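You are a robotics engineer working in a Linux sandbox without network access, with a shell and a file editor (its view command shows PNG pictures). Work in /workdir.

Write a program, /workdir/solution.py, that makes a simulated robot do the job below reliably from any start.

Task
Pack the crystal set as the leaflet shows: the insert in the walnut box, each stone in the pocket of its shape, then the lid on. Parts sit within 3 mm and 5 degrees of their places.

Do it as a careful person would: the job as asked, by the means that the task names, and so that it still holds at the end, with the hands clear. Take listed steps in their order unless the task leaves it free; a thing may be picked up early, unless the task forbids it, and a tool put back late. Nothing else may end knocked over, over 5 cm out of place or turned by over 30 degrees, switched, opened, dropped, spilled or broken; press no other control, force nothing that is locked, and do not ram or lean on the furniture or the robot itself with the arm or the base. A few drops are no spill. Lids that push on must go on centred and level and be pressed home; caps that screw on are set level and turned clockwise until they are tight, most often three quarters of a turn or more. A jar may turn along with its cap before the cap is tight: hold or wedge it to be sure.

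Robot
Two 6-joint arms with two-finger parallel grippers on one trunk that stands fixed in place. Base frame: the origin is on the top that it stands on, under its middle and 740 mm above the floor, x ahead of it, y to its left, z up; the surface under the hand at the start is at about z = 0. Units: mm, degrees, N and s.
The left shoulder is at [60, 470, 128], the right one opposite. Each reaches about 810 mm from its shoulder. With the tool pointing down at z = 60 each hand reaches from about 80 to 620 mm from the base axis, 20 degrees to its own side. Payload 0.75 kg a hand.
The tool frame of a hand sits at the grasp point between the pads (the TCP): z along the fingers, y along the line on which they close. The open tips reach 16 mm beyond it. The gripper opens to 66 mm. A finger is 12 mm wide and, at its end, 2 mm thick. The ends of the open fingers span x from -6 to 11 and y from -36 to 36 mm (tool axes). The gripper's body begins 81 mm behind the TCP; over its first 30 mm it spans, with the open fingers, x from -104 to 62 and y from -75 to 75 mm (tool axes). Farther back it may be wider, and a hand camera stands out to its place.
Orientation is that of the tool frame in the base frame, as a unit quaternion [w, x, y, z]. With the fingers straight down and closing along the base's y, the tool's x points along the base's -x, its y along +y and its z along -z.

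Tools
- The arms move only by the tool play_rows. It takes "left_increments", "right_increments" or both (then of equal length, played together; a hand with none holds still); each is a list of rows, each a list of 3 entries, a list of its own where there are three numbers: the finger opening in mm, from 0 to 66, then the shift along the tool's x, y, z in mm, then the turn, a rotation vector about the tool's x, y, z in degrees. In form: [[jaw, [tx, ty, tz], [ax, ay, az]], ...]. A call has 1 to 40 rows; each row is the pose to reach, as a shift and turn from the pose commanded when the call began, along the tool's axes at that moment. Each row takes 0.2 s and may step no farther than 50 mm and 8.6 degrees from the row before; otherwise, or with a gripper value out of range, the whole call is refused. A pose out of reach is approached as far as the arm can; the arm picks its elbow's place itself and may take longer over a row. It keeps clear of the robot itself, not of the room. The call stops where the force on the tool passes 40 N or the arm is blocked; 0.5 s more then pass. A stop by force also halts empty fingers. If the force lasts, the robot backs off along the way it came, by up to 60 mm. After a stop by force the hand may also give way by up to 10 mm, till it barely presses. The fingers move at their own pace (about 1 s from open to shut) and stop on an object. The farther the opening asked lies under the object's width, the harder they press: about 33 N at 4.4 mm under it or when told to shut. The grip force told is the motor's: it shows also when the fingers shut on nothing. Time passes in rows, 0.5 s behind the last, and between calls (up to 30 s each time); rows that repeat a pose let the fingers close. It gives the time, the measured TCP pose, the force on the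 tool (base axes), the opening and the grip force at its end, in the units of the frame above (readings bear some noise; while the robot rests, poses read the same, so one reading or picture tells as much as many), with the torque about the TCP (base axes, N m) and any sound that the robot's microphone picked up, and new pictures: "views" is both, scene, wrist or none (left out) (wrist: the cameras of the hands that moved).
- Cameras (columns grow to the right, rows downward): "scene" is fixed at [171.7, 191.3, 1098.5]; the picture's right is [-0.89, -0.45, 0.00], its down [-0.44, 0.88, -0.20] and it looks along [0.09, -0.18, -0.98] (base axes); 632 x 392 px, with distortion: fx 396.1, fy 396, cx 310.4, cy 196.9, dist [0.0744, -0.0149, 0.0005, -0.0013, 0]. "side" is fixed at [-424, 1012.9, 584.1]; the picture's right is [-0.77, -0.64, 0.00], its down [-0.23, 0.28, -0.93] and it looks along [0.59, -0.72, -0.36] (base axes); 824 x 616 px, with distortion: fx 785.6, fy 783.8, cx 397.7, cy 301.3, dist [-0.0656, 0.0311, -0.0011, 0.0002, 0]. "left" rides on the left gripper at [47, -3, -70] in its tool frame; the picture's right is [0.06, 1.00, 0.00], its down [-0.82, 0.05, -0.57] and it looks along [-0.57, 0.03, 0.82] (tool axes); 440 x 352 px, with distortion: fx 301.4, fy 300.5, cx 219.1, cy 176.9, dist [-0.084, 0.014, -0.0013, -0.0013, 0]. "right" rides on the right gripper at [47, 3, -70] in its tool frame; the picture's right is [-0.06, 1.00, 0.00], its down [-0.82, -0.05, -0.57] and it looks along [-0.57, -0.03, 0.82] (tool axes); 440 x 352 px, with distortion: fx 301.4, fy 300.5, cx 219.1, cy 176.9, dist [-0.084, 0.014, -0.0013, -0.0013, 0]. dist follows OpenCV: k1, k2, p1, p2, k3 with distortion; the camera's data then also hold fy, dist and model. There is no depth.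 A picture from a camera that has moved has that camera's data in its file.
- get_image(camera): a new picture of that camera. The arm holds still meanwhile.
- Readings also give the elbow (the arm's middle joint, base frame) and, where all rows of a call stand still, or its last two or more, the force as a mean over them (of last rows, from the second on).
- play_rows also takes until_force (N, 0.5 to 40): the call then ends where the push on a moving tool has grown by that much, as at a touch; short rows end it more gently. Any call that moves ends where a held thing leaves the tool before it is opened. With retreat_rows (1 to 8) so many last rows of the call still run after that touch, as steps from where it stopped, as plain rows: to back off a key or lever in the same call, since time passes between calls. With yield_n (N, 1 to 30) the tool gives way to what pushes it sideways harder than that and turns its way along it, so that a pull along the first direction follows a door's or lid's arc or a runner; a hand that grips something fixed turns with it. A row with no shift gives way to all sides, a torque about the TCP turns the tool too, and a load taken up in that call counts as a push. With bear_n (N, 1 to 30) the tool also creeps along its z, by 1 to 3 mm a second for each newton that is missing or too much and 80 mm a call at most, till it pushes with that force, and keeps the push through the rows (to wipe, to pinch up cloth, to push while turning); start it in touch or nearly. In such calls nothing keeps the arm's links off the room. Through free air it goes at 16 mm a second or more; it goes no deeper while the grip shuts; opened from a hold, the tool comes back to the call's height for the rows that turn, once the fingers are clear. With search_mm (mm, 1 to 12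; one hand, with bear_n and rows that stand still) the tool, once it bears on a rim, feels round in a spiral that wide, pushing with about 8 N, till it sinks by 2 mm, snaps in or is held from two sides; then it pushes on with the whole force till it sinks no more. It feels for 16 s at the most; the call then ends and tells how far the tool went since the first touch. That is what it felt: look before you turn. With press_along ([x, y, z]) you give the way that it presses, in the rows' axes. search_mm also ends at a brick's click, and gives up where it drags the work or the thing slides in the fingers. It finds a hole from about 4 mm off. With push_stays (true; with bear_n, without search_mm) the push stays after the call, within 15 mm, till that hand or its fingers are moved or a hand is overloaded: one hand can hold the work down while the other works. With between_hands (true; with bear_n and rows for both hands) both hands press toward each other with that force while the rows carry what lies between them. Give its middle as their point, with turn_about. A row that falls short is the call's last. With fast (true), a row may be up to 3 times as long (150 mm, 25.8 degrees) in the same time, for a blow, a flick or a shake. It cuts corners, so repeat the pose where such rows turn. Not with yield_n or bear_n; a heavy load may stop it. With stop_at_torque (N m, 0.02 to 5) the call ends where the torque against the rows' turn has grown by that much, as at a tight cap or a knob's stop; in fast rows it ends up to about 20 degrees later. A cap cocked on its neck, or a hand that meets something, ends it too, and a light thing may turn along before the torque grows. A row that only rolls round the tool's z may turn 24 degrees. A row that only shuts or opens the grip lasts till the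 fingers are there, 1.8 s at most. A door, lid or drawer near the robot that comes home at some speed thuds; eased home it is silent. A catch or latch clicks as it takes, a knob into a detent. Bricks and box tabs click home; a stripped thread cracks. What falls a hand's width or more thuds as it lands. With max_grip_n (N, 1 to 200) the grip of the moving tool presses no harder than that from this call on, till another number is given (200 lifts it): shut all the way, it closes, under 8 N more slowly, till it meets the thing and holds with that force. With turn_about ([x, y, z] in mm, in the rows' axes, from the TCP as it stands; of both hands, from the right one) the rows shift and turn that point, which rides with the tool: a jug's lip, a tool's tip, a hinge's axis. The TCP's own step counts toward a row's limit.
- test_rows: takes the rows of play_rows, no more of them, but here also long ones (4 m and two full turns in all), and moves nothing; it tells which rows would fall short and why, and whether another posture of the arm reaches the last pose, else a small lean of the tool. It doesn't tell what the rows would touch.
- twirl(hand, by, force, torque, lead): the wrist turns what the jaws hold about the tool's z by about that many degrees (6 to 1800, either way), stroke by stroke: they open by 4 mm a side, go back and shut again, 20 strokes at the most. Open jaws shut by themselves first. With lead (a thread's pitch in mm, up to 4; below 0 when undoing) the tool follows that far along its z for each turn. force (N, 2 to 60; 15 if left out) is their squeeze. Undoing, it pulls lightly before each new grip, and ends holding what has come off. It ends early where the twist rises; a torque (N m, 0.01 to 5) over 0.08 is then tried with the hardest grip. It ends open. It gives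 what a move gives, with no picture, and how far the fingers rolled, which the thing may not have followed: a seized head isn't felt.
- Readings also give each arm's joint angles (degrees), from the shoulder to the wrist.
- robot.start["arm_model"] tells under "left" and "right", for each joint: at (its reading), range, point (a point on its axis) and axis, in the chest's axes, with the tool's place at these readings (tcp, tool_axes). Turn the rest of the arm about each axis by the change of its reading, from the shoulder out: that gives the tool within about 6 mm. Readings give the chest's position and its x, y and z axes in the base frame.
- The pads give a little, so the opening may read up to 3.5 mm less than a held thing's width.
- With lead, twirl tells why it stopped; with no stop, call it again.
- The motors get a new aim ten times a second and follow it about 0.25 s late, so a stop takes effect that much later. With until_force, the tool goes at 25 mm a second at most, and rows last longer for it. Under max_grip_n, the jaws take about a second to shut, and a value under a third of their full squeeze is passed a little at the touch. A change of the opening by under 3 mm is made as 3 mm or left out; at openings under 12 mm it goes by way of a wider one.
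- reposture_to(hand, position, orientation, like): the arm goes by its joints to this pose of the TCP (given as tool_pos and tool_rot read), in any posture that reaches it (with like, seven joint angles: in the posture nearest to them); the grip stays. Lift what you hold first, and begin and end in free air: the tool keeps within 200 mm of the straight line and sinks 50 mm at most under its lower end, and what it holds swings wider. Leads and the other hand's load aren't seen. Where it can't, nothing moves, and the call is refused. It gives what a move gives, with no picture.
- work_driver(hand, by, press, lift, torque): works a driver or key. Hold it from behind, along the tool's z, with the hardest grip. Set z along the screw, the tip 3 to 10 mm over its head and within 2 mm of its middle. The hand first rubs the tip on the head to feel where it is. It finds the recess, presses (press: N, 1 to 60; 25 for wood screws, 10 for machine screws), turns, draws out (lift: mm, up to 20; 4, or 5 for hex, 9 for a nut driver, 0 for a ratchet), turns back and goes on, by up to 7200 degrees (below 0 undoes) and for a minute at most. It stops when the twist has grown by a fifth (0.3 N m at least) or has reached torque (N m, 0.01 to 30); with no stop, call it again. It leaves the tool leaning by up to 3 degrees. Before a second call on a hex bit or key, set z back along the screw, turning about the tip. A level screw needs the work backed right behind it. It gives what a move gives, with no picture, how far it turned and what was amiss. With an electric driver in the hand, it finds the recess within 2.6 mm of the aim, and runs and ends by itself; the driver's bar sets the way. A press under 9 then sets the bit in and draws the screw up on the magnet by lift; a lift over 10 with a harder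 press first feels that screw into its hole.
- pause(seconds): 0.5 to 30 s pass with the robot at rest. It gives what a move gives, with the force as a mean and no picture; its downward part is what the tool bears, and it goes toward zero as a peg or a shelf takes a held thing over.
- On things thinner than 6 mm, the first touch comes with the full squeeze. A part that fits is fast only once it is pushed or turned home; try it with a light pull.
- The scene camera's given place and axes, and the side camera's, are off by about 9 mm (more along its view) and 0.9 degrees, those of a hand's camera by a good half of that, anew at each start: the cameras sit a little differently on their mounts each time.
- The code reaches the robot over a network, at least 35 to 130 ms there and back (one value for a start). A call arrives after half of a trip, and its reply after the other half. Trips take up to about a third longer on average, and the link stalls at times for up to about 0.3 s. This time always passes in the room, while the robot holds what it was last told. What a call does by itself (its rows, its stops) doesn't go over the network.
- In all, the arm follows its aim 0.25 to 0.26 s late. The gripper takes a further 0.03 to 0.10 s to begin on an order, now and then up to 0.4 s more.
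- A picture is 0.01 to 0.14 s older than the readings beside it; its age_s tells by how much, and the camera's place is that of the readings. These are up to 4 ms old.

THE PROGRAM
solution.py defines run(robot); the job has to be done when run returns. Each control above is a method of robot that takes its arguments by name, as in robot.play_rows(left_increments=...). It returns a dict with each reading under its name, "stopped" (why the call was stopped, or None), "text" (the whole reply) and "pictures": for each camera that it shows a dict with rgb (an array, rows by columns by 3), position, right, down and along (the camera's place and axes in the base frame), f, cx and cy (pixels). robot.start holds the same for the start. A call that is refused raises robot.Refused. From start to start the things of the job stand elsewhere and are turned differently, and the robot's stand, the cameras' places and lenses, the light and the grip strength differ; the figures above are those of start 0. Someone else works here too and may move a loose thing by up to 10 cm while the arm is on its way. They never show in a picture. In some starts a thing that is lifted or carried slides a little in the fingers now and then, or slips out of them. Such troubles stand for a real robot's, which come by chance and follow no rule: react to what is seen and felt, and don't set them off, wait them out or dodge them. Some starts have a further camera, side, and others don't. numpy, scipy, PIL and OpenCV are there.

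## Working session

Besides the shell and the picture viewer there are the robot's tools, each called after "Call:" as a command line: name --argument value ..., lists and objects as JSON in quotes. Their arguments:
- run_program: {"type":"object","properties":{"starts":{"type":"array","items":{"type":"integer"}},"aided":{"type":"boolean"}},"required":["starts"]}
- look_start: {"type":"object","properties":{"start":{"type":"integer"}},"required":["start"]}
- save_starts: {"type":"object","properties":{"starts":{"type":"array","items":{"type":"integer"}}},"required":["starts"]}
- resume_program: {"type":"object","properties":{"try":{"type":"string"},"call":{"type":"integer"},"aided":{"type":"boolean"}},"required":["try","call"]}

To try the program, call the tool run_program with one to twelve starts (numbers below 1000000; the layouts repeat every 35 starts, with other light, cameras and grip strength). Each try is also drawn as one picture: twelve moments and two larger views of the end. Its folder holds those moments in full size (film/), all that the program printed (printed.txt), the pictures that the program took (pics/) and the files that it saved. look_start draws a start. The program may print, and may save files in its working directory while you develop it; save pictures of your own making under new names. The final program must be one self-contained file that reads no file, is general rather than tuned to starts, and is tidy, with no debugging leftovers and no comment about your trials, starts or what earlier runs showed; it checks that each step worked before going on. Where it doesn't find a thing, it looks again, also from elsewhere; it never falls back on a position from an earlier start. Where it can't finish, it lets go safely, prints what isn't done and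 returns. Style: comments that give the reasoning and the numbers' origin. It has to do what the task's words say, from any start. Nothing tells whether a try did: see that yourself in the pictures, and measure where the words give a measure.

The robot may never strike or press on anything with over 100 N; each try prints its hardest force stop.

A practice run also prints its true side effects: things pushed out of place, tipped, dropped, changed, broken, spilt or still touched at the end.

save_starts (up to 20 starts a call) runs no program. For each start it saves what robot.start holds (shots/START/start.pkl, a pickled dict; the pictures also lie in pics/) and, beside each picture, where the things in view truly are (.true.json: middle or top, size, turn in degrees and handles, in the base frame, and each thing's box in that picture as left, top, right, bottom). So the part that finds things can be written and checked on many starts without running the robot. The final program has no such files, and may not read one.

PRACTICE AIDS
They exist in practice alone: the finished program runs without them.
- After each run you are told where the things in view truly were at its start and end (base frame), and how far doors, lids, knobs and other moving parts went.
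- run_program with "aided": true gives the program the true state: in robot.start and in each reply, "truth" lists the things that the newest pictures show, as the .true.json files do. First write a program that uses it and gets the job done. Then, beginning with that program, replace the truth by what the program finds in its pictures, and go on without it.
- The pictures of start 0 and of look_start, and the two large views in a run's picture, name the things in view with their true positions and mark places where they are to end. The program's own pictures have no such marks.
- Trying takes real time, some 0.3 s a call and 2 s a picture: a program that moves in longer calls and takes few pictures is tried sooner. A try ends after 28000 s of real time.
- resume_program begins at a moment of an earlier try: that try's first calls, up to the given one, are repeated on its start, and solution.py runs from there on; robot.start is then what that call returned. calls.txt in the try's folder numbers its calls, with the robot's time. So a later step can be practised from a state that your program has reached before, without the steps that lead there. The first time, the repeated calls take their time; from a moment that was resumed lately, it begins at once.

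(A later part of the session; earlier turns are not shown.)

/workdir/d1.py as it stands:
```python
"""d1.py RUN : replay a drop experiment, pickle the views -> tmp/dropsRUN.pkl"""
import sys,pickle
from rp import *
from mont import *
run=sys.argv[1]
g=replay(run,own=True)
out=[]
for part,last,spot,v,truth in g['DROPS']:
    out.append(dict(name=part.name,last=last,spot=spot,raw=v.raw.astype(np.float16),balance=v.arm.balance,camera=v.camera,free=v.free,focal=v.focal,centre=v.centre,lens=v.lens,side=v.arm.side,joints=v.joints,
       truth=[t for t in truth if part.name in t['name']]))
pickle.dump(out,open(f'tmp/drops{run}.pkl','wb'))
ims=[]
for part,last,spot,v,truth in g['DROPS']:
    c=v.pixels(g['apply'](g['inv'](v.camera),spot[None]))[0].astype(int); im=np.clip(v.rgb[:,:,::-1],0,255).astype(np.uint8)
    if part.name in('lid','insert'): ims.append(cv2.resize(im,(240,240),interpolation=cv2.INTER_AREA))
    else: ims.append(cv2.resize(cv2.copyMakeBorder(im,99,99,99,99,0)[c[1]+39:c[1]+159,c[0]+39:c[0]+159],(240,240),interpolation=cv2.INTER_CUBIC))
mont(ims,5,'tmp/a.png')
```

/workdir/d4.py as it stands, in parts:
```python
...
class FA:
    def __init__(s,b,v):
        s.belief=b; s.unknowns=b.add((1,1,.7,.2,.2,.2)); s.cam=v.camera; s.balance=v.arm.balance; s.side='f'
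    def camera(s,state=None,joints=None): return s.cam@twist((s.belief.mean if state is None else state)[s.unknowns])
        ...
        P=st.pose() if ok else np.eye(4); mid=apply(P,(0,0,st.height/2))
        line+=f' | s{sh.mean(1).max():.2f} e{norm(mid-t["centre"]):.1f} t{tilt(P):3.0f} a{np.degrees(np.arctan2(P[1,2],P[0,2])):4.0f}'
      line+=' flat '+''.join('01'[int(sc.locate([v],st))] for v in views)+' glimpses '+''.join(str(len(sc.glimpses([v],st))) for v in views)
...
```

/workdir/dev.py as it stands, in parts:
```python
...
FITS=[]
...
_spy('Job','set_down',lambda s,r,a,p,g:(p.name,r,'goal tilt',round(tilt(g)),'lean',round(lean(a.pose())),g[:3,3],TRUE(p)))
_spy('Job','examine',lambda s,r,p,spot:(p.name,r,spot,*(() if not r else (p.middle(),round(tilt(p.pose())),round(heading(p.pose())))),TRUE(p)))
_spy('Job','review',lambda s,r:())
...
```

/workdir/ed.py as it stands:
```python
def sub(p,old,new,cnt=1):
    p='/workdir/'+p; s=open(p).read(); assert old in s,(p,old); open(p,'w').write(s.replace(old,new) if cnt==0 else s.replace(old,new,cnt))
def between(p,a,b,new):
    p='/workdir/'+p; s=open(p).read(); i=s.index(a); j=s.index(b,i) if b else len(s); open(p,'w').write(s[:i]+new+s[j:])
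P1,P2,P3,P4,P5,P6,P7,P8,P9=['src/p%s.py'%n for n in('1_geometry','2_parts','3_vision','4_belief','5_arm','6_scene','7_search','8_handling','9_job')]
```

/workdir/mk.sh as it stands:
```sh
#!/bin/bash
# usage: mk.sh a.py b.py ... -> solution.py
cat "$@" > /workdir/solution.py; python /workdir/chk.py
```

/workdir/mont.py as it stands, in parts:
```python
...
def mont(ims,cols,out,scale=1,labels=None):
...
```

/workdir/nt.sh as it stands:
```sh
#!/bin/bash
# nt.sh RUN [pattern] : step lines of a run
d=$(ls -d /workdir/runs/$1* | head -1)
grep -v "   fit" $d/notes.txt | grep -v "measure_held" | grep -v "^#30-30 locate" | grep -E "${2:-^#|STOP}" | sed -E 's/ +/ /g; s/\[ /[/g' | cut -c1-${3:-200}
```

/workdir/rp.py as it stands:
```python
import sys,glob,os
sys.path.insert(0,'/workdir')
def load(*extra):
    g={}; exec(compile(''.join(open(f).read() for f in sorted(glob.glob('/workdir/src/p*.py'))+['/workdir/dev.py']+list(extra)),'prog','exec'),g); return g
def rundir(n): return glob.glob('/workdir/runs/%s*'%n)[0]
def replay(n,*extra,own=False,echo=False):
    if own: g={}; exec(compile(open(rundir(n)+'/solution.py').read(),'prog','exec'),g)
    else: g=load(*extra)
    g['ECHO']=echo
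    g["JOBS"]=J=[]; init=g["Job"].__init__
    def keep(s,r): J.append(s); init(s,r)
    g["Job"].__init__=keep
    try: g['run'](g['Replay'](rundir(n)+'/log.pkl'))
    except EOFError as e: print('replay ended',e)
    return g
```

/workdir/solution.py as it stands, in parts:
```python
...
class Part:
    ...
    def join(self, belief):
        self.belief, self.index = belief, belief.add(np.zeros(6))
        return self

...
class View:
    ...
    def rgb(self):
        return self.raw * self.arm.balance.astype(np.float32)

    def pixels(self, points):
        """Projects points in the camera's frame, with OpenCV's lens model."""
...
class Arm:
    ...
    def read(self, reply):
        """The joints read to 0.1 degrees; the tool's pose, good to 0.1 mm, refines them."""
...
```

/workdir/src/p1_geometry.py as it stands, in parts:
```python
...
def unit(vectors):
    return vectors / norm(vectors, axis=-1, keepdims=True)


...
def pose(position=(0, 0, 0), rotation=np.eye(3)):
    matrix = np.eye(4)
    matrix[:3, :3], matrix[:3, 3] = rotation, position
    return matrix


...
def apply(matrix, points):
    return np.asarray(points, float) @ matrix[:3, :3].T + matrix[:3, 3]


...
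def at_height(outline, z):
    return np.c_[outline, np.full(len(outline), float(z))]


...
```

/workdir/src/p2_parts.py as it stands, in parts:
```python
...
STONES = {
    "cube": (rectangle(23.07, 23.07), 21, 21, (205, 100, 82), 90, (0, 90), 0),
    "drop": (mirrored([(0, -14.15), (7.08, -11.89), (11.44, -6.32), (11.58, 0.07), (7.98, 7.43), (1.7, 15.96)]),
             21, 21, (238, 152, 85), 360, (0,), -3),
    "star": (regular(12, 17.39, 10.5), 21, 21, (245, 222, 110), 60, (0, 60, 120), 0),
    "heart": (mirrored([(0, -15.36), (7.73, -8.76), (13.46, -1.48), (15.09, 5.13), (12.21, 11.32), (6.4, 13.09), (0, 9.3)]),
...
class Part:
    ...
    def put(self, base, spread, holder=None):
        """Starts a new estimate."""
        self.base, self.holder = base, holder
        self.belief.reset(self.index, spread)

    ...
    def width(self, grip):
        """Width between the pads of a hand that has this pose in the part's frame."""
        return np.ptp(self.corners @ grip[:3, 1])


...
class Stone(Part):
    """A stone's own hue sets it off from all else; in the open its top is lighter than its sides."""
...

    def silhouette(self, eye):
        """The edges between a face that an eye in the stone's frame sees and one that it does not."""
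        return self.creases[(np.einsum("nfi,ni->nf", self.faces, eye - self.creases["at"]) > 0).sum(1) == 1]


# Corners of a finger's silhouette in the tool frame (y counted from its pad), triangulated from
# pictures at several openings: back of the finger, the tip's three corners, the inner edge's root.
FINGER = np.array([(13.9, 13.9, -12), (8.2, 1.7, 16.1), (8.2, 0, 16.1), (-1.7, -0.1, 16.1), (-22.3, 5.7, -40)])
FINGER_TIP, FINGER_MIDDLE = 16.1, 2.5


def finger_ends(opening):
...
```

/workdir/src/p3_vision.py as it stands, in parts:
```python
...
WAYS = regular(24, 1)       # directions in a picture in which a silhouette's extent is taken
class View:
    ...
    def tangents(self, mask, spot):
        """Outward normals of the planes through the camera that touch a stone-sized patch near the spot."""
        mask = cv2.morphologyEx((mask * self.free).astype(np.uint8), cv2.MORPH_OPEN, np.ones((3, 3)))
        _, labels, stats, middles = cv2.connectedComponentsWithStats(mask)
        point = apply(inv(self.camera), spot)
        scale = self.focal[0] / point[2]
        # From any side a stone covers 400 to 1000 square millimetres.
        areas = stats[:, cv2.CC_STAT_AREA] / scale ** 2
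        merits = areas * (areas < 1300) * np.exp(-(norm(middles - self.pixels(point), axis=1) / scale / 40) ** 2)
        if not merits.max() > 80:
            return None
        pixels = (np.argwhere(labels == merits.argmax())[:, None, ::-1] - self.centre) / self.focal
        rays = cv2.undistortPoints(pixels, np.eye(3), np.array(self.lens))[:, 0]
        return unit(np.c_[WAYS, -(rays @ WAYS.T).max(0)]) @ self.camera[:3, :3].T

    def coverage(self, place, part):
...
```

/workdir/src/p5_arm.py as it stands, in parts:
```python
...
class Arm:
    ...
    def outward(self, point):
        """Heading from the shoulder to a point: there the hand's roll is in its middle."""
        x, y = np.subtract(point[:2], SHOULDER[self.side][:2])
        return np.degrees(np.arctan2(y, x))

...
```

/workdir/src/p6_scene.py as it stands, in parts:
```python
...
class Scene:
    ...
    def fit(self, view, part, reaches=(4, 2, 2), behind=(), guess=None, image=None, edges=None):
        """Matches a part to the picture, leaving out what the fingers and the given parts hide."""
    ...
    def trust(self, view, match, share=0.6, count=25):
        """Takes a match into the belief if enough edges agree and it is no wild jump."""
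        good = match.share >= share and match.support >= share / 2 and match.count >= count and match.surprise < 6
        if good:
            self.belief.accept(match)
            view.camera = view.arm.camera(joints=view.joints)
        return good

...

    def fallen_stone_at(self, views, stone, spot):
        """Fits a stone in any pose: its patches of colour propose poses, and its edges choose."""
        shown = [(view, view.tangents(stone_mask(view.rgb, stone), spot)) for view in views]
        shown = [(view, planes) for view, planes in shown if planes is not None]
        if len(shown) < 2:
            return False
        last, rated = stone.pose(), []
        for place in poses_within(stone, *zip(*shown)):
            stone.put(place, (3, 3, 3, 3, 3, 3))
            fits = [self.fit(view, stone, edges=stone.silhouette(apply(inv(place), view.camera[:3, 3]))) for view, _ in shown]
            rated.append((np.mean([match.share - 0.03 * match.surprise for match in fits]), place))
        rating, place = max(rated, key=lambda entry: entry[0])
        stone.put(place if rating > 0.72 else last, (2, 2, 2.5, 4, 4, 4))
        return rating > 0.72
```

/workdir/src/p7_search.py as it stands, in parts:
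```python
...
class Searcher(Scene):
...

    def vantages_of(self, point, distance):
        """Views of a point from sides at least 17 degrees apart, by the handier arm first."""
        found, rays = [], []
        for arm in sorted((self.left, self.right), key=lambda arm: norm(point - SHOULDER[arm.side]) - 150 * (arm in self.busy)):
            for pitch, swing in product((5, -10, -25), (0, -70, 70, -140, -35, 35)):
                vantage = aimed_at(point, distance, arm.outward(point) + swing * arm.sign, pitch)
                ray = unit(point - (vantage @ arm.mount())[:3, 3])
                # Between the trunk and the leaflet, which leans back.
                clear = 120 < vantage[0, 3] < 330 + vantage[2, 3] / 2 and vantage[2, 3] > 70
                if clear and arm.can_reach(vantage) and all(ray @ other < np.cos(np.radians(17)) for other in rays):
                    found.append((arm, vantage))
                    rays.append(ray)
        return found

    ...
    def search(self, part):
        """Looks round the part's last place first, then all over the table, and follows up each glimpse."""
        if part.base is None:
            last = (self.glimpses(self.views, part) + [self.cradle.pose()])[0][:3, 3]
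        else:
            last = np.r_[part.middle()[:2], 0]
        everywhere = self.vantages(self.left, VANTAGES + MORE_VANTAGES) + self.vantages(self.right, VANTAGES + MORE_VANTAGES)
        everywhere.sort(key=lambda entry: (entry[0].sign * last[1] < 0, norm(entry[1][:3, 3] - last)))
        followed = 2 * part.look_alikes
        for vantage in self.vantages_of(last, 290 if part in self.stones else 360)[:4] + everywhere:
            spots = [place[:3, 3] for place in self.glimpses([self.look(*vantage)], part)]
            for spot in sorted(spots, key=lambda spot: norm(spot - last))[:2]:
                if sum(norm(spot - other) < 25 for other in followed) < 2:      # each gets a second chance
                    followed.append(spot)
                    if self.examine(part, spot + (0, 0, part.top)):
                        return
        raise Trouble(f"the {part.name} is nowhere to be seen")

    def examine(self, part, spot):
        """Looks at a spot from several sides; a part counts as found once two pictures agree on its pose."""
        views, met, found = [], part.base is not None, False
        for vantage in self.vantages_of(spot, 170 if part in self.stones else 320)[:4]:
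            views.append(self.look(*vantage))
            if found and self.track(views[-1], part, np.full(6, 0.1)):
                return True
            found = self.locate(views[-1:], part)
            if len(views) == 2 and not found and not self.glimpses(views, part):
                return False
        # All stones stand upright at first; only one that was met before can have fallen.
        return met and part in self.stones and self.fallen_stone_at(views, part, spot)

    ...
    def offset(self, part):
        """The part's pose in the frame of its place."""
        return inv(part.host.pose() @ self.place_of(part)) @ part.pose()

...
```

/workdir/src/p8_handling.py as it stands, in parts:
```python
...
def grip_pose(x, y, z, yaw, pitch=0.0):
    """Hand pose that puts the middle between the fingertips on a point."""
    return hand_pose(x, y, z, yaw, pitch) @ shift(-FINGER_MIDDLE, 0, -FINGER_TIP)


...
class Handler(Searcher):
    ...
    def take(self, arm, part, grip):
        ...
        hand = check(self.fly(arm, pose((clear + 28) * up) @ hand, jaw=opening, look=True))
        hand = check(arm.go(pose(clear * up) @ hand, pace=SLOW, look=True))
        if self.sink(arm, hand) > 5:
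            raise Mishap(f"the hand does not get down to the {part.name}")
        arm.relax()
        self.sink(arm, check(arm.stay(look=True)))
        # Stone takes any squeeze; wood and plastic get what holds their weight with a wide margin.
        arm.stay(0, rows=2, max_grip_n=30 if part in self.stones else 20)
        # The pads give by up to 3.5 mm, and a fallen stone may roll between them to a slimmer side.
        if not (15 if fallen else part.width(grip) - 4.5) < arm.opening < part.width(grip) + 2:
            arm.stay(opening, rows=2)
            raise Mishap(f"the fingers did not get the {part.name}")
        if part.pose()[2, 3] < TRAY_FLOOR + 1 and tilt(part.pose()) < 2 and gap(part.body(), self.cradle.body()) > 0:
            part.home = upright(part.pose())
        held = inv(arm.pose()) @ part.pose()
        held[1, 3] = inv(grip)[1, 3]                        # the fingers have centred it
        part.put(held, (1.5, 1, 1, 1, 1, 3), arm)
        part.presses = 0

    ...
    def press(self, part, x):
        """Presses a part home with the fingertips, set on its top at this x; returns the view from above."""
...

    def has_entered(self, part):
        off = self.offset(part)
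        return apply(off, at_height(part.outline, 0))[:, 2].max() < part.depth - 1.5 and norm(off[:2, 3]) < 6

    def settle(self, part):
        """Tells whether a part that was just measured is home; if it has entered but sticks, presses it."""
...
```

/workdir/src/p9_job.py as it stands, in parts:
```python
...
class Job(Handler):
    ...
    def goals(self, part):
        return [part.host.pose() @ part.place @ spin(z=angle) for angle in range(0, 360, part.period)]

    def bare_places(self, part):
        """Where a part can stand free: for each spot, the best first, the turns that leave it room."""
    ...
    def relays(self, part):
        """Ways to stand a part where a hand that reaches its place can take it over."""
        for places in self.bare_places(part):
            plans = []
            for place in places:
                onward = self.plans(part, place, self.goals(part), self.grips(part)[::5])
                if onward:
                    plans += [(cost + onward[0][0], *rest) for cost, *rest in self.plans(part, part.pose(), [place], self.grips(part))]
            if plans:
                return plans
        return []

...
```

```bash
cd /workdir; ./nt.sh 019_start10 "" 170 | grep -v "lower\|measure\|press" ; echo; ./nt.sh 019_start12 "" 170
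```

```text
#30-41 take left insert w 46.4 lean 0 off [-0.42 -0.09 1.13 -0.24 -0.2 -0.32] at [397.67 75.13 -0. ]
#INJECT drop insert [295.12 150.9 -0.06]
#48-50 examine insert True [345.37 144.13 22. ] [345.54 145.26 11. ] 0 -91 ('true', [345.0, 146.0, 11.0], -91.0, 0, [0.0, 22.0])
#50-61 take left insert w 46.4 lean 1 off [-0.77 -0.34 0.35 -0.76 -1.02 -0.22] at [344.95 144.83 0.05]
#112-126 take right cube w 19.9 lean 1 off [1.91 0.29 3.05 0.69 0.24 0.11] at [367.1 -267.53 4.07]
#INJECT drop cube [243.62 53.14 0. ]
#126-132 set_down !! Mishap('INJECTED cube')
#133-135 examine cube True [188.19 58.85 21. ] [187.61 60.56 10.47] 0 34 ('true', [188.0, 61.0, 11.0], 34.0, 180, [0.0, 21.0])
#135-147 take left cube w 19.9 lean 1 off [-1.03 0.28 0.59 0.65 0.29 0.07] at [188.36 60.48 -0.05]
#163-165 take !! Mishap('the drop is not where it was')
#167-169 examine drop True [341.88 -192.17 21. ] [342.06 -190.5 14.77] 0 -25 ('true', [343.0, -189.0, 15.0], -25.0, 0, [4.0, 25.0])
#169-178 take right drop w 19.9 lean 1 off [-0.38 0.22 -0.17 0.51 0.25 -0.1 ] at [341.72 -190.47 4.48]
#INJECT drop drop [253.71 -173.43 0. ]
#178-183 set_down !! Mishap('INJECTED drop')
#184-186 examine drop True [242.49 -167.25 21. ] [244.29 -167.22 14.7 ] 0 -102 ('true', [246.0, -167.0, 15.0], -102.0, 0, [4.0, 25.0])
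#186-191 take !! Mishap('the hand does not get down to the drop')
#194-196 examine drop True [242.58 -166.59 21. ] [244.55 -166.51 14.69] 0 -102 ('true', [246.0, -166.0, 15.0], -101.0, 0, [4.0, 25.0])
#196-201 take !! Mishap('the hand does not get down to the drop')
#203-205 examine drop True [243.59 -166.89 21. ] [244.77 -166.6 14.74] 0 -102 ('true', [246.0, -166.0, 15.0], -101.0, 0, [4.0, 25.0])
#205-209 take !! Mishap('the hand does not get down to the drop')
#212-214 examine drop True [243.64 -165.74 21. ] [245.13 -166.82 14.74] 0 -102 ('true', [246.0, -166.0, 15.0], -101.0, 0, [4.0, 25.0])
#214-219 take !! Mishap('the hand does not get down to the drop')
#222-224 examine drop True [244.85 -165.77 21. ] [245.12 -166.55 14.73] 0 -102 ('true', [247.0, -166.0, 15.0], -101.0, 0, [4.0, 25.0])
#224-230 take !! Mishap('the hand does not get down to the drop')
#232-234 examine drop True [243.41 -165.5 21. ] [245.1 -166.68 14.72] 0 -102 ('true', [247.0, -166.0, 15.0], -101.0, 0, [4.0, 25.0])
#234-251 take right drop w 19.9 lean 1 off [-0.77 0.43 -0.36 0.99 0.12 0.02] at [245.04 -168.39 4.35]
#251-260 set_down drop True goal tilt 0 lean 2 [183.85 0. 0. ] ('true', [185.0, 2.0, 11.0], 0.0, 0, [0.0, 21.0])
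#260-271 take left drop w 19.9 lean 1 off [-0.03 0.26 -0.38 0.55 -0.33 -0.27] at [185.56 -0.22 0.07]
#291-302 take right star w 29.6 lean 0 off [0.83 -0.05 0.89 -0.11 0.17 -0.07] at [242.19 -258.83 3.96]
#INJECT drop star [244.01 -39.03 0. ]
#302-307 set_down !! Mishap('INJECTED star')
#308-314 examine star False [150.86 -47.33 21. ] ('true', [152.0, -46.0, 13.0], -175.0, 90, [-7.0, 34.0])
#315-321 examine star False [155.48 -47.89 21. ] ('true', [152.0, -46.0, 13.0], -175.0, 90, [-7.0, 34.0])

#30-41 take left insert w 46.4 lean 1 off [-0.46 -0.3 0.64 -0.64 -0.56 0.09] at [390.56 343.06 0.1 ]
#INJECT drop insert [196.18 193.34 -0.16]
#48-50 examine insert True [159.7 184.78 22. ] [160.31 188.95 15.03] 13 -90 ('true', [159.0, 188.0, 16.0], -90.0, 13, [0.0, 31.0])
#50-60 take left insert w 46.4 lean 14 off [-0.92 0.39 0.53 0.85 -0.54 -0.1 ] at [163.21 188.69 4.78]
#64-76 lower insert [0.42 -2.22 5.51 -1.37 -0.54 0.05] [-0.8 4.2 23.5] ('true', [224.0, 109.0, 23.0], -90.0, 3, [6.0, 41.0])
#79-81 measure insert [1.68 0.2 6.79 0.12 -2.37 -0.05] ('true', [224.0, 109.0, 23.0], -90.0, 3, [6.0, 41.0])
#81-83 measure insert [1.71 0.17 6.52 0.01 -2.47 -0.07] ('true', [224.0, 109.0, 23.0], -90.0, 3, [6.0, 41.0])
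#84-86 examine insert True [228.16 101.78 22. ] [226.06 110.08 23.28] 3 -90 ('true', [224.0, 109.0, 23.0], -90.0, 3, [6.0, 41.0])
#86-103 take left insert w 46.4 lean 3 off [-0.46 0.1 0.24 0.24 0.29 0.24] at [227.13 109.4 12.56]
#107-119 lower insert [1.85 -2.37 5.15 -0.77 -0.39 -0.02] [-1.1 1.9 15.4] ('true', [226.0, 108.0, 22.0], -90.0, 2, [6.0, 38.0])
#122-124 measure insert [1.28 0.83 5.14 -0.05 -1.59 0.02] ('true', [225.0, 109.0, 22.0], -90.0, 2, [6.0, 37.0])
#124-139 press insert 100.0 ('true', [225.0, 108.0, 17.0], -90.0, 0, [6.0, 28.0])
#139-140 measure insert [1.95 1.26 0.55 0.15 0.29 0.11] ('true', [225.0, 108.0, 17.0], -90.0, 0, [6.0, 28.0])
#140-156 take right cube w 19.7 lean 1 off [-0.13 -0.08 0.5 -0.27 0.49 -0.69] at [262.52 -199.01 3.95]
#INJECT drop cube [197.87 -204.2 0. ]
#156-161 set_down !! Mishap('INJECTED cube')
#162-168 examine cube False [216.06 -229.69 21. ] ('true', [214.0, -232.0, 19.0], 136.0, 154, [3.0, 35.0])
#169-175 examine cube False [219.23 -231.03 21. ] ('true', [214.0, -232.0, 19.0], 136.0, 154, [3.0, 35.0])
```

```bash
cd /workdir && cat > d7.py <<'E'
"""d7.py RUN [own]: show the any-pose fits of a run"""
import sys
from rp import *
from mont import *
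import rp
CASES=[]
_load=rp.load
src=open(rundir(sys.argv[1])+'/solution.py').read() if 'own' in sys.argv else ''.join(open(f).read() for f in sorted(glob.glob('src/p*.py'))+['dev.py']+[a for a in sys.argv if a.endswith('.py')][1:])
g={}; exec(compile(src,'prog','exec'),g)
f=g['Scene'].fallen_stone_at
def spy(s,views,stone,spot):
    n=len(g['FITS']); r=f(s,views,stone,spot); CASES.append((views,stone,spot,g['FITS'][n:],r)); return r
g['Scene'].fallen_stone_at=spy
try: g['run'](g['Replay'](rundir(sys.argv[1])+'/log.pkl'))
except EOFError as e: print(e)
ims=[]
for views,stone,spot,F,r in CASES:
    k=len(F)//40
    if not k: print(stone.name,'no patches'); continue
    sh=np.array([m.share-.03*m.surprise for m in F]).reshape(40,k); b=sh.mean(1).argmax(); print(stone.name,F[0].call,r,sh[b],[round(m.surprise,1) for m in F[b*k:b*k+k]])
    if r and 'all' not in sys.argv: continue
    for m in F[b*k:b*k+k]:
        v=m.view; c=(v.pixels(g['apply'](m.placed,[0,0,10]))*2).astype(int)
        im=np.clip(v.rgb[:,:,::-1],0,255).astype(np.uint8); mk=g['stone_mask'](v.rgb,stone); im[~mk]//=2
        for i in (g['picture'](m),cv2.resize(im,None,fx=2,fy=2)): ims.append(cv2.copyMakeBorder(i,99,99,99,99,0)[c[1]+19:c[1]+179,c[0]+19:c[0]+179])
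if ims: mont(ims,8,sys.argv[-1] if sys.argv[-1].endswith('png') else 'tmp/a.png')
E
python d7.py 019_start10 own tmp/b.png | tail -3; python d7.py 019_start12 own | tail -3; python -c "
import cv2,numpy as np
cv2.imwrite('tmp/a.png',np.vstack([cv2.imread('tmp/b.png'),cv2.imread('tmp/a.png')]))"
```

```text
calls 359 pics 156 real 47 sim 704.2
star 314 False [0.61 0.75 0.55 0.64] [np.float64(1.6), np.float64(1.6), np.float64(4.1), np.float64(3.3)]
star 321 False [0.71 0.72 0.67 0.66] [np.float64(1.8), np.float64(1.7), np.float64(3.0), np.float64(2.6)]
calls 210 pics 99 real 25 sim 419.9
cube 168 False [0.34 0.34 0.09 0.13] [np.float64(2.3), np.float64(1.2), np.float64(0.5), np.float64(1.3)]
cube 175 False [0.37 0.32 0.08 0.12] [np.float64(1.6), np.float64(1.3), np.float64(0.5), np.float64(0.9)]
```

View /workdir/tmp/a.png

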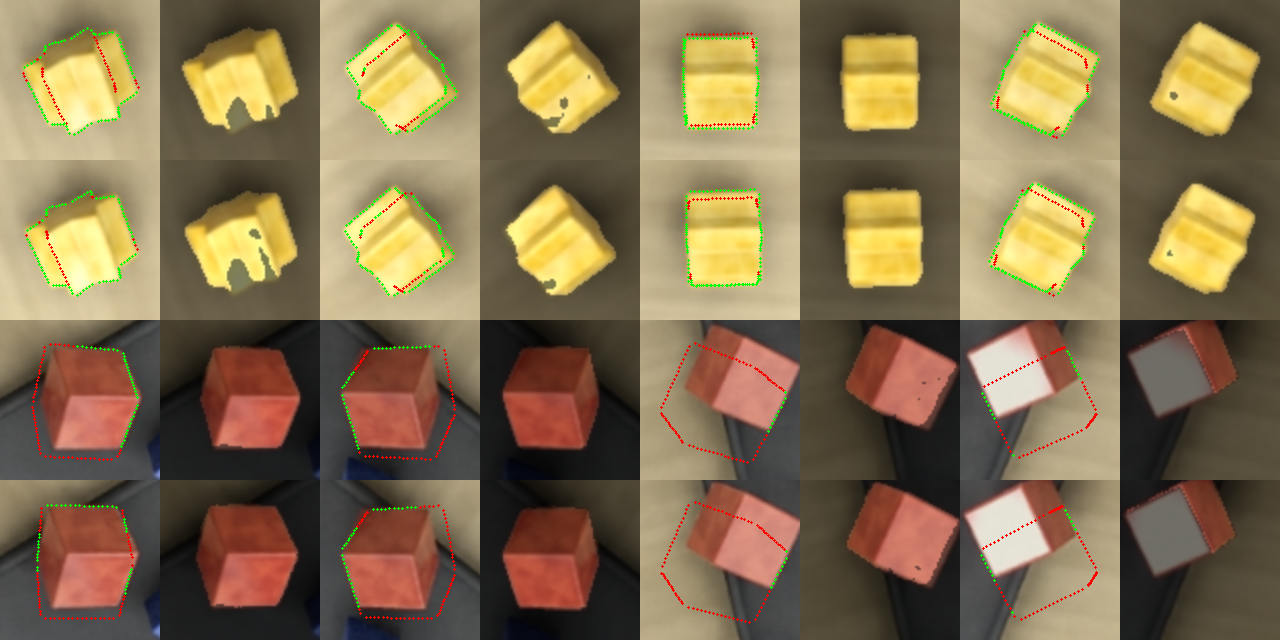

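```bash
cd /workdir && python - <<'E'
from ed import *
between(P2,"    def silhouette(self, eye):","# Corners of a finger",'''    def silhouette(self, eye):
        """The edges between a face that an eye in the stone's frame sees and one that it does not."""
        edges = self.creases[(np.einsum("nfi,ni->nf", self.faces, eye - self.creases["at"]) > 0).sum(1) == 1]
        # Those seen against the stone's own points or lobes do not stand out.
        sight = (edges["at"] + 0.8 * edges["normal"])[:, None] + np.linspace(-24, 24, 33)[:, None] * unit(edges["at"] - eye)[:, None]
        across, border = sight @ (1, 1j, 0), self.crown["at"] @ (1, 1j, 0)
        inside = abs(across) < np.interp(np.angle(across), np.angle(border), abs(border), period=2 * np.pi)
        return edges[~(inside & (sight[..., 2] > 0.5) & (sight[..., 2] < self.top - 0.5)).any(1)]


''')
sub(P3,'''        return unit(np.c_[WAYS, -(rays @ WAYS.T).max(0)]) @ self.camera[:3, :3].T
''','''        # Whole, a stone is 25 to 38 mm across on average; sheen may wash a whole face out.
        whole = 23 < np.ptp(rays @ WAYS.T, axis=0).mean() * point[2] < 42
        return unit(np.c_[WAYS, -(rays @ WAYS.T).max(0)]) @ self.camera[:3, :3].T if whole else None
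''')
between(P6,"        stone.put(place if rating > 0.72",None,'''        stone.put(place if rating > 0.65 else last, (3, 3, 4, 4, 4, 4))
        return rating > 0.65 and sum(self.trust(view, self.fit_loose(view, stone)) for view in views) > 1
''')
sub(P6,"fits = [self.fit(view, stone, edges=stone.silhouette(apply(inv(place), view.camera[:3, 3]))) for view, _ in shown]","fits = [self.fit_loose(view, stone) for view, _ in shown]")
sub(P6,'''    def fallen_stone_at(''','''    def fit_loose(self, view, stone):
        return self.fit(view, stone, (6, 3, 2), edges=stone.silhouette(apply(inv(stone.pose()), view.camera[:3, 3])))

    def fallen_stone_at(''')
sub(P7,"def vantages_of(self, point, distance):","def vantages_of(self, point, distance, aside=0.0):")
sub(P7,"arm.outward(point) + swing * arm.sign, pitch)","arm.outward(point) + swing * arm.sign + aside, pitch)")
sub(P7,'''                if sum(norm(spot - other) < 25 for other in followed) < 2:      # each gets a second chance
                    followed.append(spot)
                    if self.examine(part, spot + (0, 0, part.top)):
''','''                # A spot gets three chances, from other sides each time.
                chance = sum(norm(spot - other) < 25 for other in followed)
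                if chance < 3:
                    followed.append(spot)
                    if self.examine(part, spot + (0, 0, part.top), (0, 30, -30)[chance]):
''')
sub(P7,"followed = 2 * part.look_alikes","followed = 3 * part.look_alikes")
sub(P7,"def examine(self, part, spot):","def examine(self, part, spot, aside):")
sub(P7,"170 if part in self.stones else 320)[:4]","170 if part in self.stones else 320, aside)[:4]")
sub('dev.py',"lambda s,r,p,spot:","lambda s,r,p,spot,*_:")
sub(P8,'''        # The pads give by up to 3.5 mm, and a fallen stone may roll between them to a slimmer side.
        if not (15 if fallen else part.width(grip) - 4.5) < arm.opening < part.width(grip) + 2:
''','''        # The pads give by up to 3.5 mm, and a stone may turn between them to a slimmer side.
        if not np.ptp(part.outline @ WAYS.T, axis=0).min() - 4.5 < arm.opening < part.width(grip) + 2:
''')
sub(P9,'''        for places in self.bare_places(part):
            plans = []
            for place in places:
                onward = self.plans(part, place, self.goals(part), self.grips(part)[::5])
                if onward:
                    plans += [(cost + onward[0][0], *rest) for cost, *rest in self.plans(part, part.pose(), [place], self.grips(part))]
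''','''        # To get a stone out from between others, a less sure hold will do.
        grips = self.grips(part) + [(14, grip_pose(0, 0, 8, yaw)) for yaw in range(0, 360, 15) if part in self.stones]
        for places in self.bare_places(part):
            plans = []
            for place in places:
                onward = self.plans(part, place, self.goals(part), self.grips(part)[::5])
                if onward:
                    plans += [(cost + onward[0][0], *rest) for cost, *rest in self.plans(part, part.pose(), [place], grips)]
''')
sub(P8,'''    def has_entered(self, part):
        off = self.offset(part)
        return apply(off, at_height(part.outline, 0))[:, 2].max() < part.depth - 1.5 and norm(off[:2, 3]) < 6
''','''    def has_entered(self, part):
        """Whether a part is below its place's rim all round; a long one that nearly is, is worth one press."""
        off, margin = self.offset(part), 1.5 if part in self.stones or part.presses else -1
        return apply(off, at_height(part.outline, 0))[:, 2].max() < part.depth - margin and norm(off[:2, 3]) < 6
''')
E
./mk.sh src/p*.py dev.py x6.py; python d1.py --help >/dev/null 2>&1; python d4.py stones | cut -c1-150; python - <<'E'
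from d4 import *
for n in STONES:
    s=Stone(n); Rs=Rotation.random(500).as_matrix(); w=np.ptp((Rs@s.corners.T)[:,:2].transpose(0,2,1)@WAYS.T,axis=1).mean(1); print(n,w.min().round(1),w.max().round(1),end='; ')
E
```

```text
check ok 1833 lines
cube 27.5 32.9; drop 25.1 31.7; star 30.2 35.0; heart 28.4 32.7; oval 25.7 34.4; diamond 26.3 35.1; amethyst 24.6 29.2; Traceback (most recent call last):
  File "/workdir/d4.py", line 19, in <module>
    FITS.clear(); ok=sc.fallen_stone_at([views[i] for i in sel],st,spot); sh=np.array([m.share for m in FITS]).reshape(40,-1)
                     ~~~~~~~~~~~~~~~~~~^^^^^^^^^^^^^^^^^^^^^^^^^^^^^^^^^
  File "prog", line 1070, in fallen_stone_at
  File "prog", line 253, in pose
  File "prog", line 250, in local
ValueError: matmul: Input operand 0 does not have enough dimensions (has 0, gufunc core with signature (n?,k),(k,m?)->(n?,m?) requires 1)
```

```bash
cd /workdir && cat > d8.py <<'E'
"""d8.py RUN..: pickle the views of every any-pose fit of these runs as drop cases"""
import sys,pickle
from rp import *
for run in sys.argv[1:]:
    g={}; exec(compile(open(rundir(run)+'/solution.py').read(),'prog','exec'),g); f=g['Scene'].fallen_stone_at; out=[]
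    def spy(s,views,stone,spot):
        tr=[t for t in views[-1].arm.reply['truth'] if stone.name in t['name']]
        if not out or out[-1]['name']!=stone.name:
          for v in views: out.append(dict(name=stone.name,last=None,spot=spot,raw=v.raw.astype('float16'),balance=v.arm.balance,camera=v.camera,free=v.free,focal=v.focal,centre=v.centre,lens=v.lens,joints=v.joints,truth=tr))
        return f(s,views,stone,spot)
    g['Scene'].fallen_stone_at=spy; g['run'](g['Replay'](rundir(run)+'/log.pkl'))
    pickle.dump(out,open(f'tmp/drops{run}.pkl','wb'))
E
python d8.py 019_start10 019_start12 >/dev/null; python d4.py stones | tail -2
```

```text
Traceback (most recent call last):
  File "/workdir/d4.py", line 19, in <module>
    FITS.clear(); ok=sc.fallen_stone_at([views[i] for i in sel],st,spot); sh=np.array([m.share for m in FITS]).reshape(40,-1)
                     ~~~~~~~~~~~~~~~~~~^^^^^^^^^^^^^^^^^^^^^^^^^^^^^^^^^
  File "prog", line 1070, in fallen_stone_at
  File "prog", line 253, in pose
  File "prog", line 250, in local
ValueError: matmul: Input operand 0 does not have enough dimensions (has 0, gufunc core with signature (n?,k),(k,m?)->(n?,m?) requires 1)
```

```bash
cd /workdir && python - <<'E'
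from ed import *
sub(P3,"# Whole, a stone is 25 to 38 mm across on average; sheen may wash a whole face out.","# From any side a stone is 25 to 35 mm across on average; sheen may wash a whole face out.")
sub(P3,"23 < np.ptp(rays @ WAYS.T, axis=0).mean() * point[2] < 42","23 < np.ptp(rays @ WAYS.T, axis=0).mean() * point[2] < 44")
sub('d4.py',"FITS.clear(); ok=sc.fallen_stone_at([views[i] for i in sel],st,spot); sh=np.array([m.share for m in FITS]).reshape(40,-1)",
"st.put(np.eye(4),np.ones(6)); FITS.clear(); ok=sc.fallen_stone_at([views[i] for i in sel],st,spot); k=len(FITS)//40; sh=np.array([m.share-.03*m.surprise for m in FITS[:40*k]] or [0]*40).reshape(40,-1)")
sub('d4.py',"f' | s{sh.mean(1).max():.2f} e","f' | {int(ok)} v{k} s{sh.mean(1).max():.2f} e")
sub('d4.py',"s.cam=v.camera;","s.cam=v.camera.copy();")
E
python d4.py stones | cut -c1-135
```

```text
start8 cube 46  | 1 v4 s0.98 e5.5 t 46 a  96 | 1 v3 s0.96 e5.5 t 45 a  96 | 1 v3 s0.97 e5.5 t 46 a-104 flat 00000 glimpses 11111 3.5
start8 ameth 55  | 1 v4 s0.92 e5.3 t 54 a  -1 | 1 v3 s0.94 e5.4 t 54 a  -1 | 1 v3 s0.93 e5.4 t 54 a  -1 flat 00000 glimpses 11111 3.6
start8 drop 0  | 1 v4 s0.96 e5.3 t  1 a 156 | 1 v3 s0.96 e5.2 t  1 a 156 | 1 v3 s0.95 e5.2 t  2 a 146 flat 1111 glimpses 2111 3.8
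start8 diamo 90  | 1 v4 s0.91 e4.1 t 91 a 166 | 1 v3 s0.95 e4.1 t 89 a -14 | 1 v3 s0.89 e4.0 t 92 a 167 flat 0000 glimpses 1111 3.7
start8 star 0  | 1 v4 s0.84 e4.5 t  1 a 152 | 1 v3 s0.86 e4.6 t  1 a 152 | 1 v3 s0.88 e5.2 t  4 a-128 flat 1111 glimpses 1111 3.9
start12 star 180  | 1 v4 s0.89 e3.3 t  2 a -56 | 1 v3 s0.92 e3.9 t  2 a -58 | 1 v3 s0.89 e3.9 t  3 a-121 flat 11111 glimpses 11111 3.9
start12 heart 90  | 1 v4 s0.97 e1.2 t 89 a  90 | 1 v3 s0.96 e1.1 t 91 a -90 | 1 v3 s0.95 e1.1 t 91 a -90 flat 00000 glimpses 11111 4.3
start12 drop 90  | 1 v4 s0.97 e1.6 t 89 a  20 | 1 v3 s0.95 e1.4 t 89 a  20 | 1 v3 s0.96 e1.4 t 89 a  20 flat 0000 glimpses 1111 3.9
start12 cube 90  | 1 v4 s0.92 e2.7 t  1 a -48 | 1 v3 s0.84 e2.7 t  1 a -43 | 1 v3 s0.92 e2.7 t  0 a-171 flat 11111 glimpses 11111 3.4
start12 oval 90  | 1 v4 s0.96 e1.8 t 89 a-119 | 1 v3 s0.96 e1.9 t 91 a  60 | 1 v3 s0.96 e1.9 t 90 a  60 flat 00000 glimpses 11111 4.1
start12 diamo 90  | 1 v4 s0.95 e2.3 t 90 a  57 | 1 v3 s0.92 e2.7 t 90 a  57 | 1 v3 s0.95 e2.7 t 90 a  57 flat 00000 glimpses 11111 3.9
start9 oval 90  | 1 v4 s0.94 e1.3 t 83 a 164 | 1 v3 s0.96 e1.2 t 83 a -20 | 1 v3 s0.91 e0.6 t 92 a 162 flat 00000 glimpses 11111 3.9
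start9 star 180  | 1 v4 s0.92 e5.1 t  2 a-155 | 1 v3 s0.95 e5.8 t  3 a-157 | 1 v3 s0.96 e5.8 t  3 a-131 flat 1111 glimpses 1111 3.7
start9 ameth 90  | 1 v4 s0.95 e3.0 t 88 a-160 | 1 v3 s0.95 e3.2 t 87 a-160 | 1 v3 s0.93 e3.5 t 86 a-160 flat 00000 glimpses 11111 3.4
start9 heart 0  | 1 v4 s0.77 e4.3 t 15 a-119 | 0 v3 s0.81 e388.8 t  0 a   0 | 1 v3 s0.84 e4.1 t 13 a -84 flat 11111 glimpses 11111 4.5
start9 diamo 90  | 1 v4 s0.93 e3.0 t 89 a 133 | 1 v3 s0.95 e3.0 t 91 a -47 | 1 v3 s0.91 e3.0 t 90 a -47 flat 00000 glimpses 11111 3.9
start9 cube 90  | 1 v4 s0.87 e3.3 t 11 a-100 | 1 v3 s0.93 e2.7 t  1 a  36 | 1 v3 s0.90 e2.6 t  0 a  25 flat 1111 glimpses 1111 3.4
start10 star 90  | 1 v4 s0.85 e3.6 t 94 a  96 | 1 v3 s0.86 e6.0 t 95 a  96 | 1 v3 s0.86 e6.5 t 85 a -84 flat 0000 glimpses 1111 3.7
start12 cube 154  | 1 v3 s0.97 e2.4 t 26 a  85 | 1 v3 s0.97 e2.5 t 26 a  85 | 1 v2 s0.96 e2.6 t 26 a  85 flat 0000 glimpses 1110 2.3
```

```bash
cd /workdir && wc -l src/*.py && cat mk.sh && cat x6.py
```

```text
  158 src/p1_geometry.py
  217 src/p2_parts.py
  239 src/p3_vision.py
   88 src/p4_belief.py
  167 src/p5_arm.py
  208 src/p6_scene.py
  195 src/p7_search.py
  299 src/p8_handling.py
  156 src/p9_job.py
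 1727 total
#!/bin/bash
# usage: mk.sh a.py b.py ... -> solution.py
cat "$@" > /workdir/solution.py; python /workdir/chk.py
# fault injection: drops
_bring=Handler.bring; DROPPED=set(); RNG=[]
WHICH=None
def _faulty_bring(self,arm,part,goal):
    if not RNG:
        st=arm.robot.start; RNG.append(np.random.default_rng(int(abs(st['left_tool_pos'][0]*10+st['right_tool_pos'][1]*10))))
    rng=RNG[0]
    if part.name in DROPPED or (WHICH and part.name not in WHICH): return _bring(self,arm,part,goal)
    DROPPED.add(part.name); box=self.box.pose()
    for _ in range(60):
        if part in self.stones:
            loose=[s for s in self.stones if s is not part and not s.packed and s.base is not None]; u=rng.random()
            if u<.2 and loose: xy=loose[rng.integers(len(loose))].middle()[:2]+rng.normal(0,8,2)
            elif u<.6: xy=apply(box,(rng.uniform(-130,140),rng.normal(0,6),0))[:2]
            else: xy=apply(box,(rng.uniform(-130,140),rng.choice([-1,1])*rng.uniform(18,48),0))[:2]
            place=level(*xy,0,heading(part.pose())+rng.uniform(-40,40))
        else:
            place=box@shift(rng.uniform(-190,0),rng.normal(0,18))@spin(z=rng.normal(0,8))
        hand=part.resting(place,55)@inv(part.local())
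        if arm.can_reach(hand) and place[0,3]<400: break
    else: return _bring(self,arm,part,goal)
    _bring(self,arm,part,upright(place))
    arm.stay(min(66,arm.opening+20),rows=3); arm.go(shift(z=25)@arm.pose(),jaw=0,pace=SLOW); arm.stay(0,rows=3)
    note('#INJECT drop',part.name,place[:3,3])
    raise Mishap(f'INJECTED {part.name}')
Handler.bring=_faulty_bring
```

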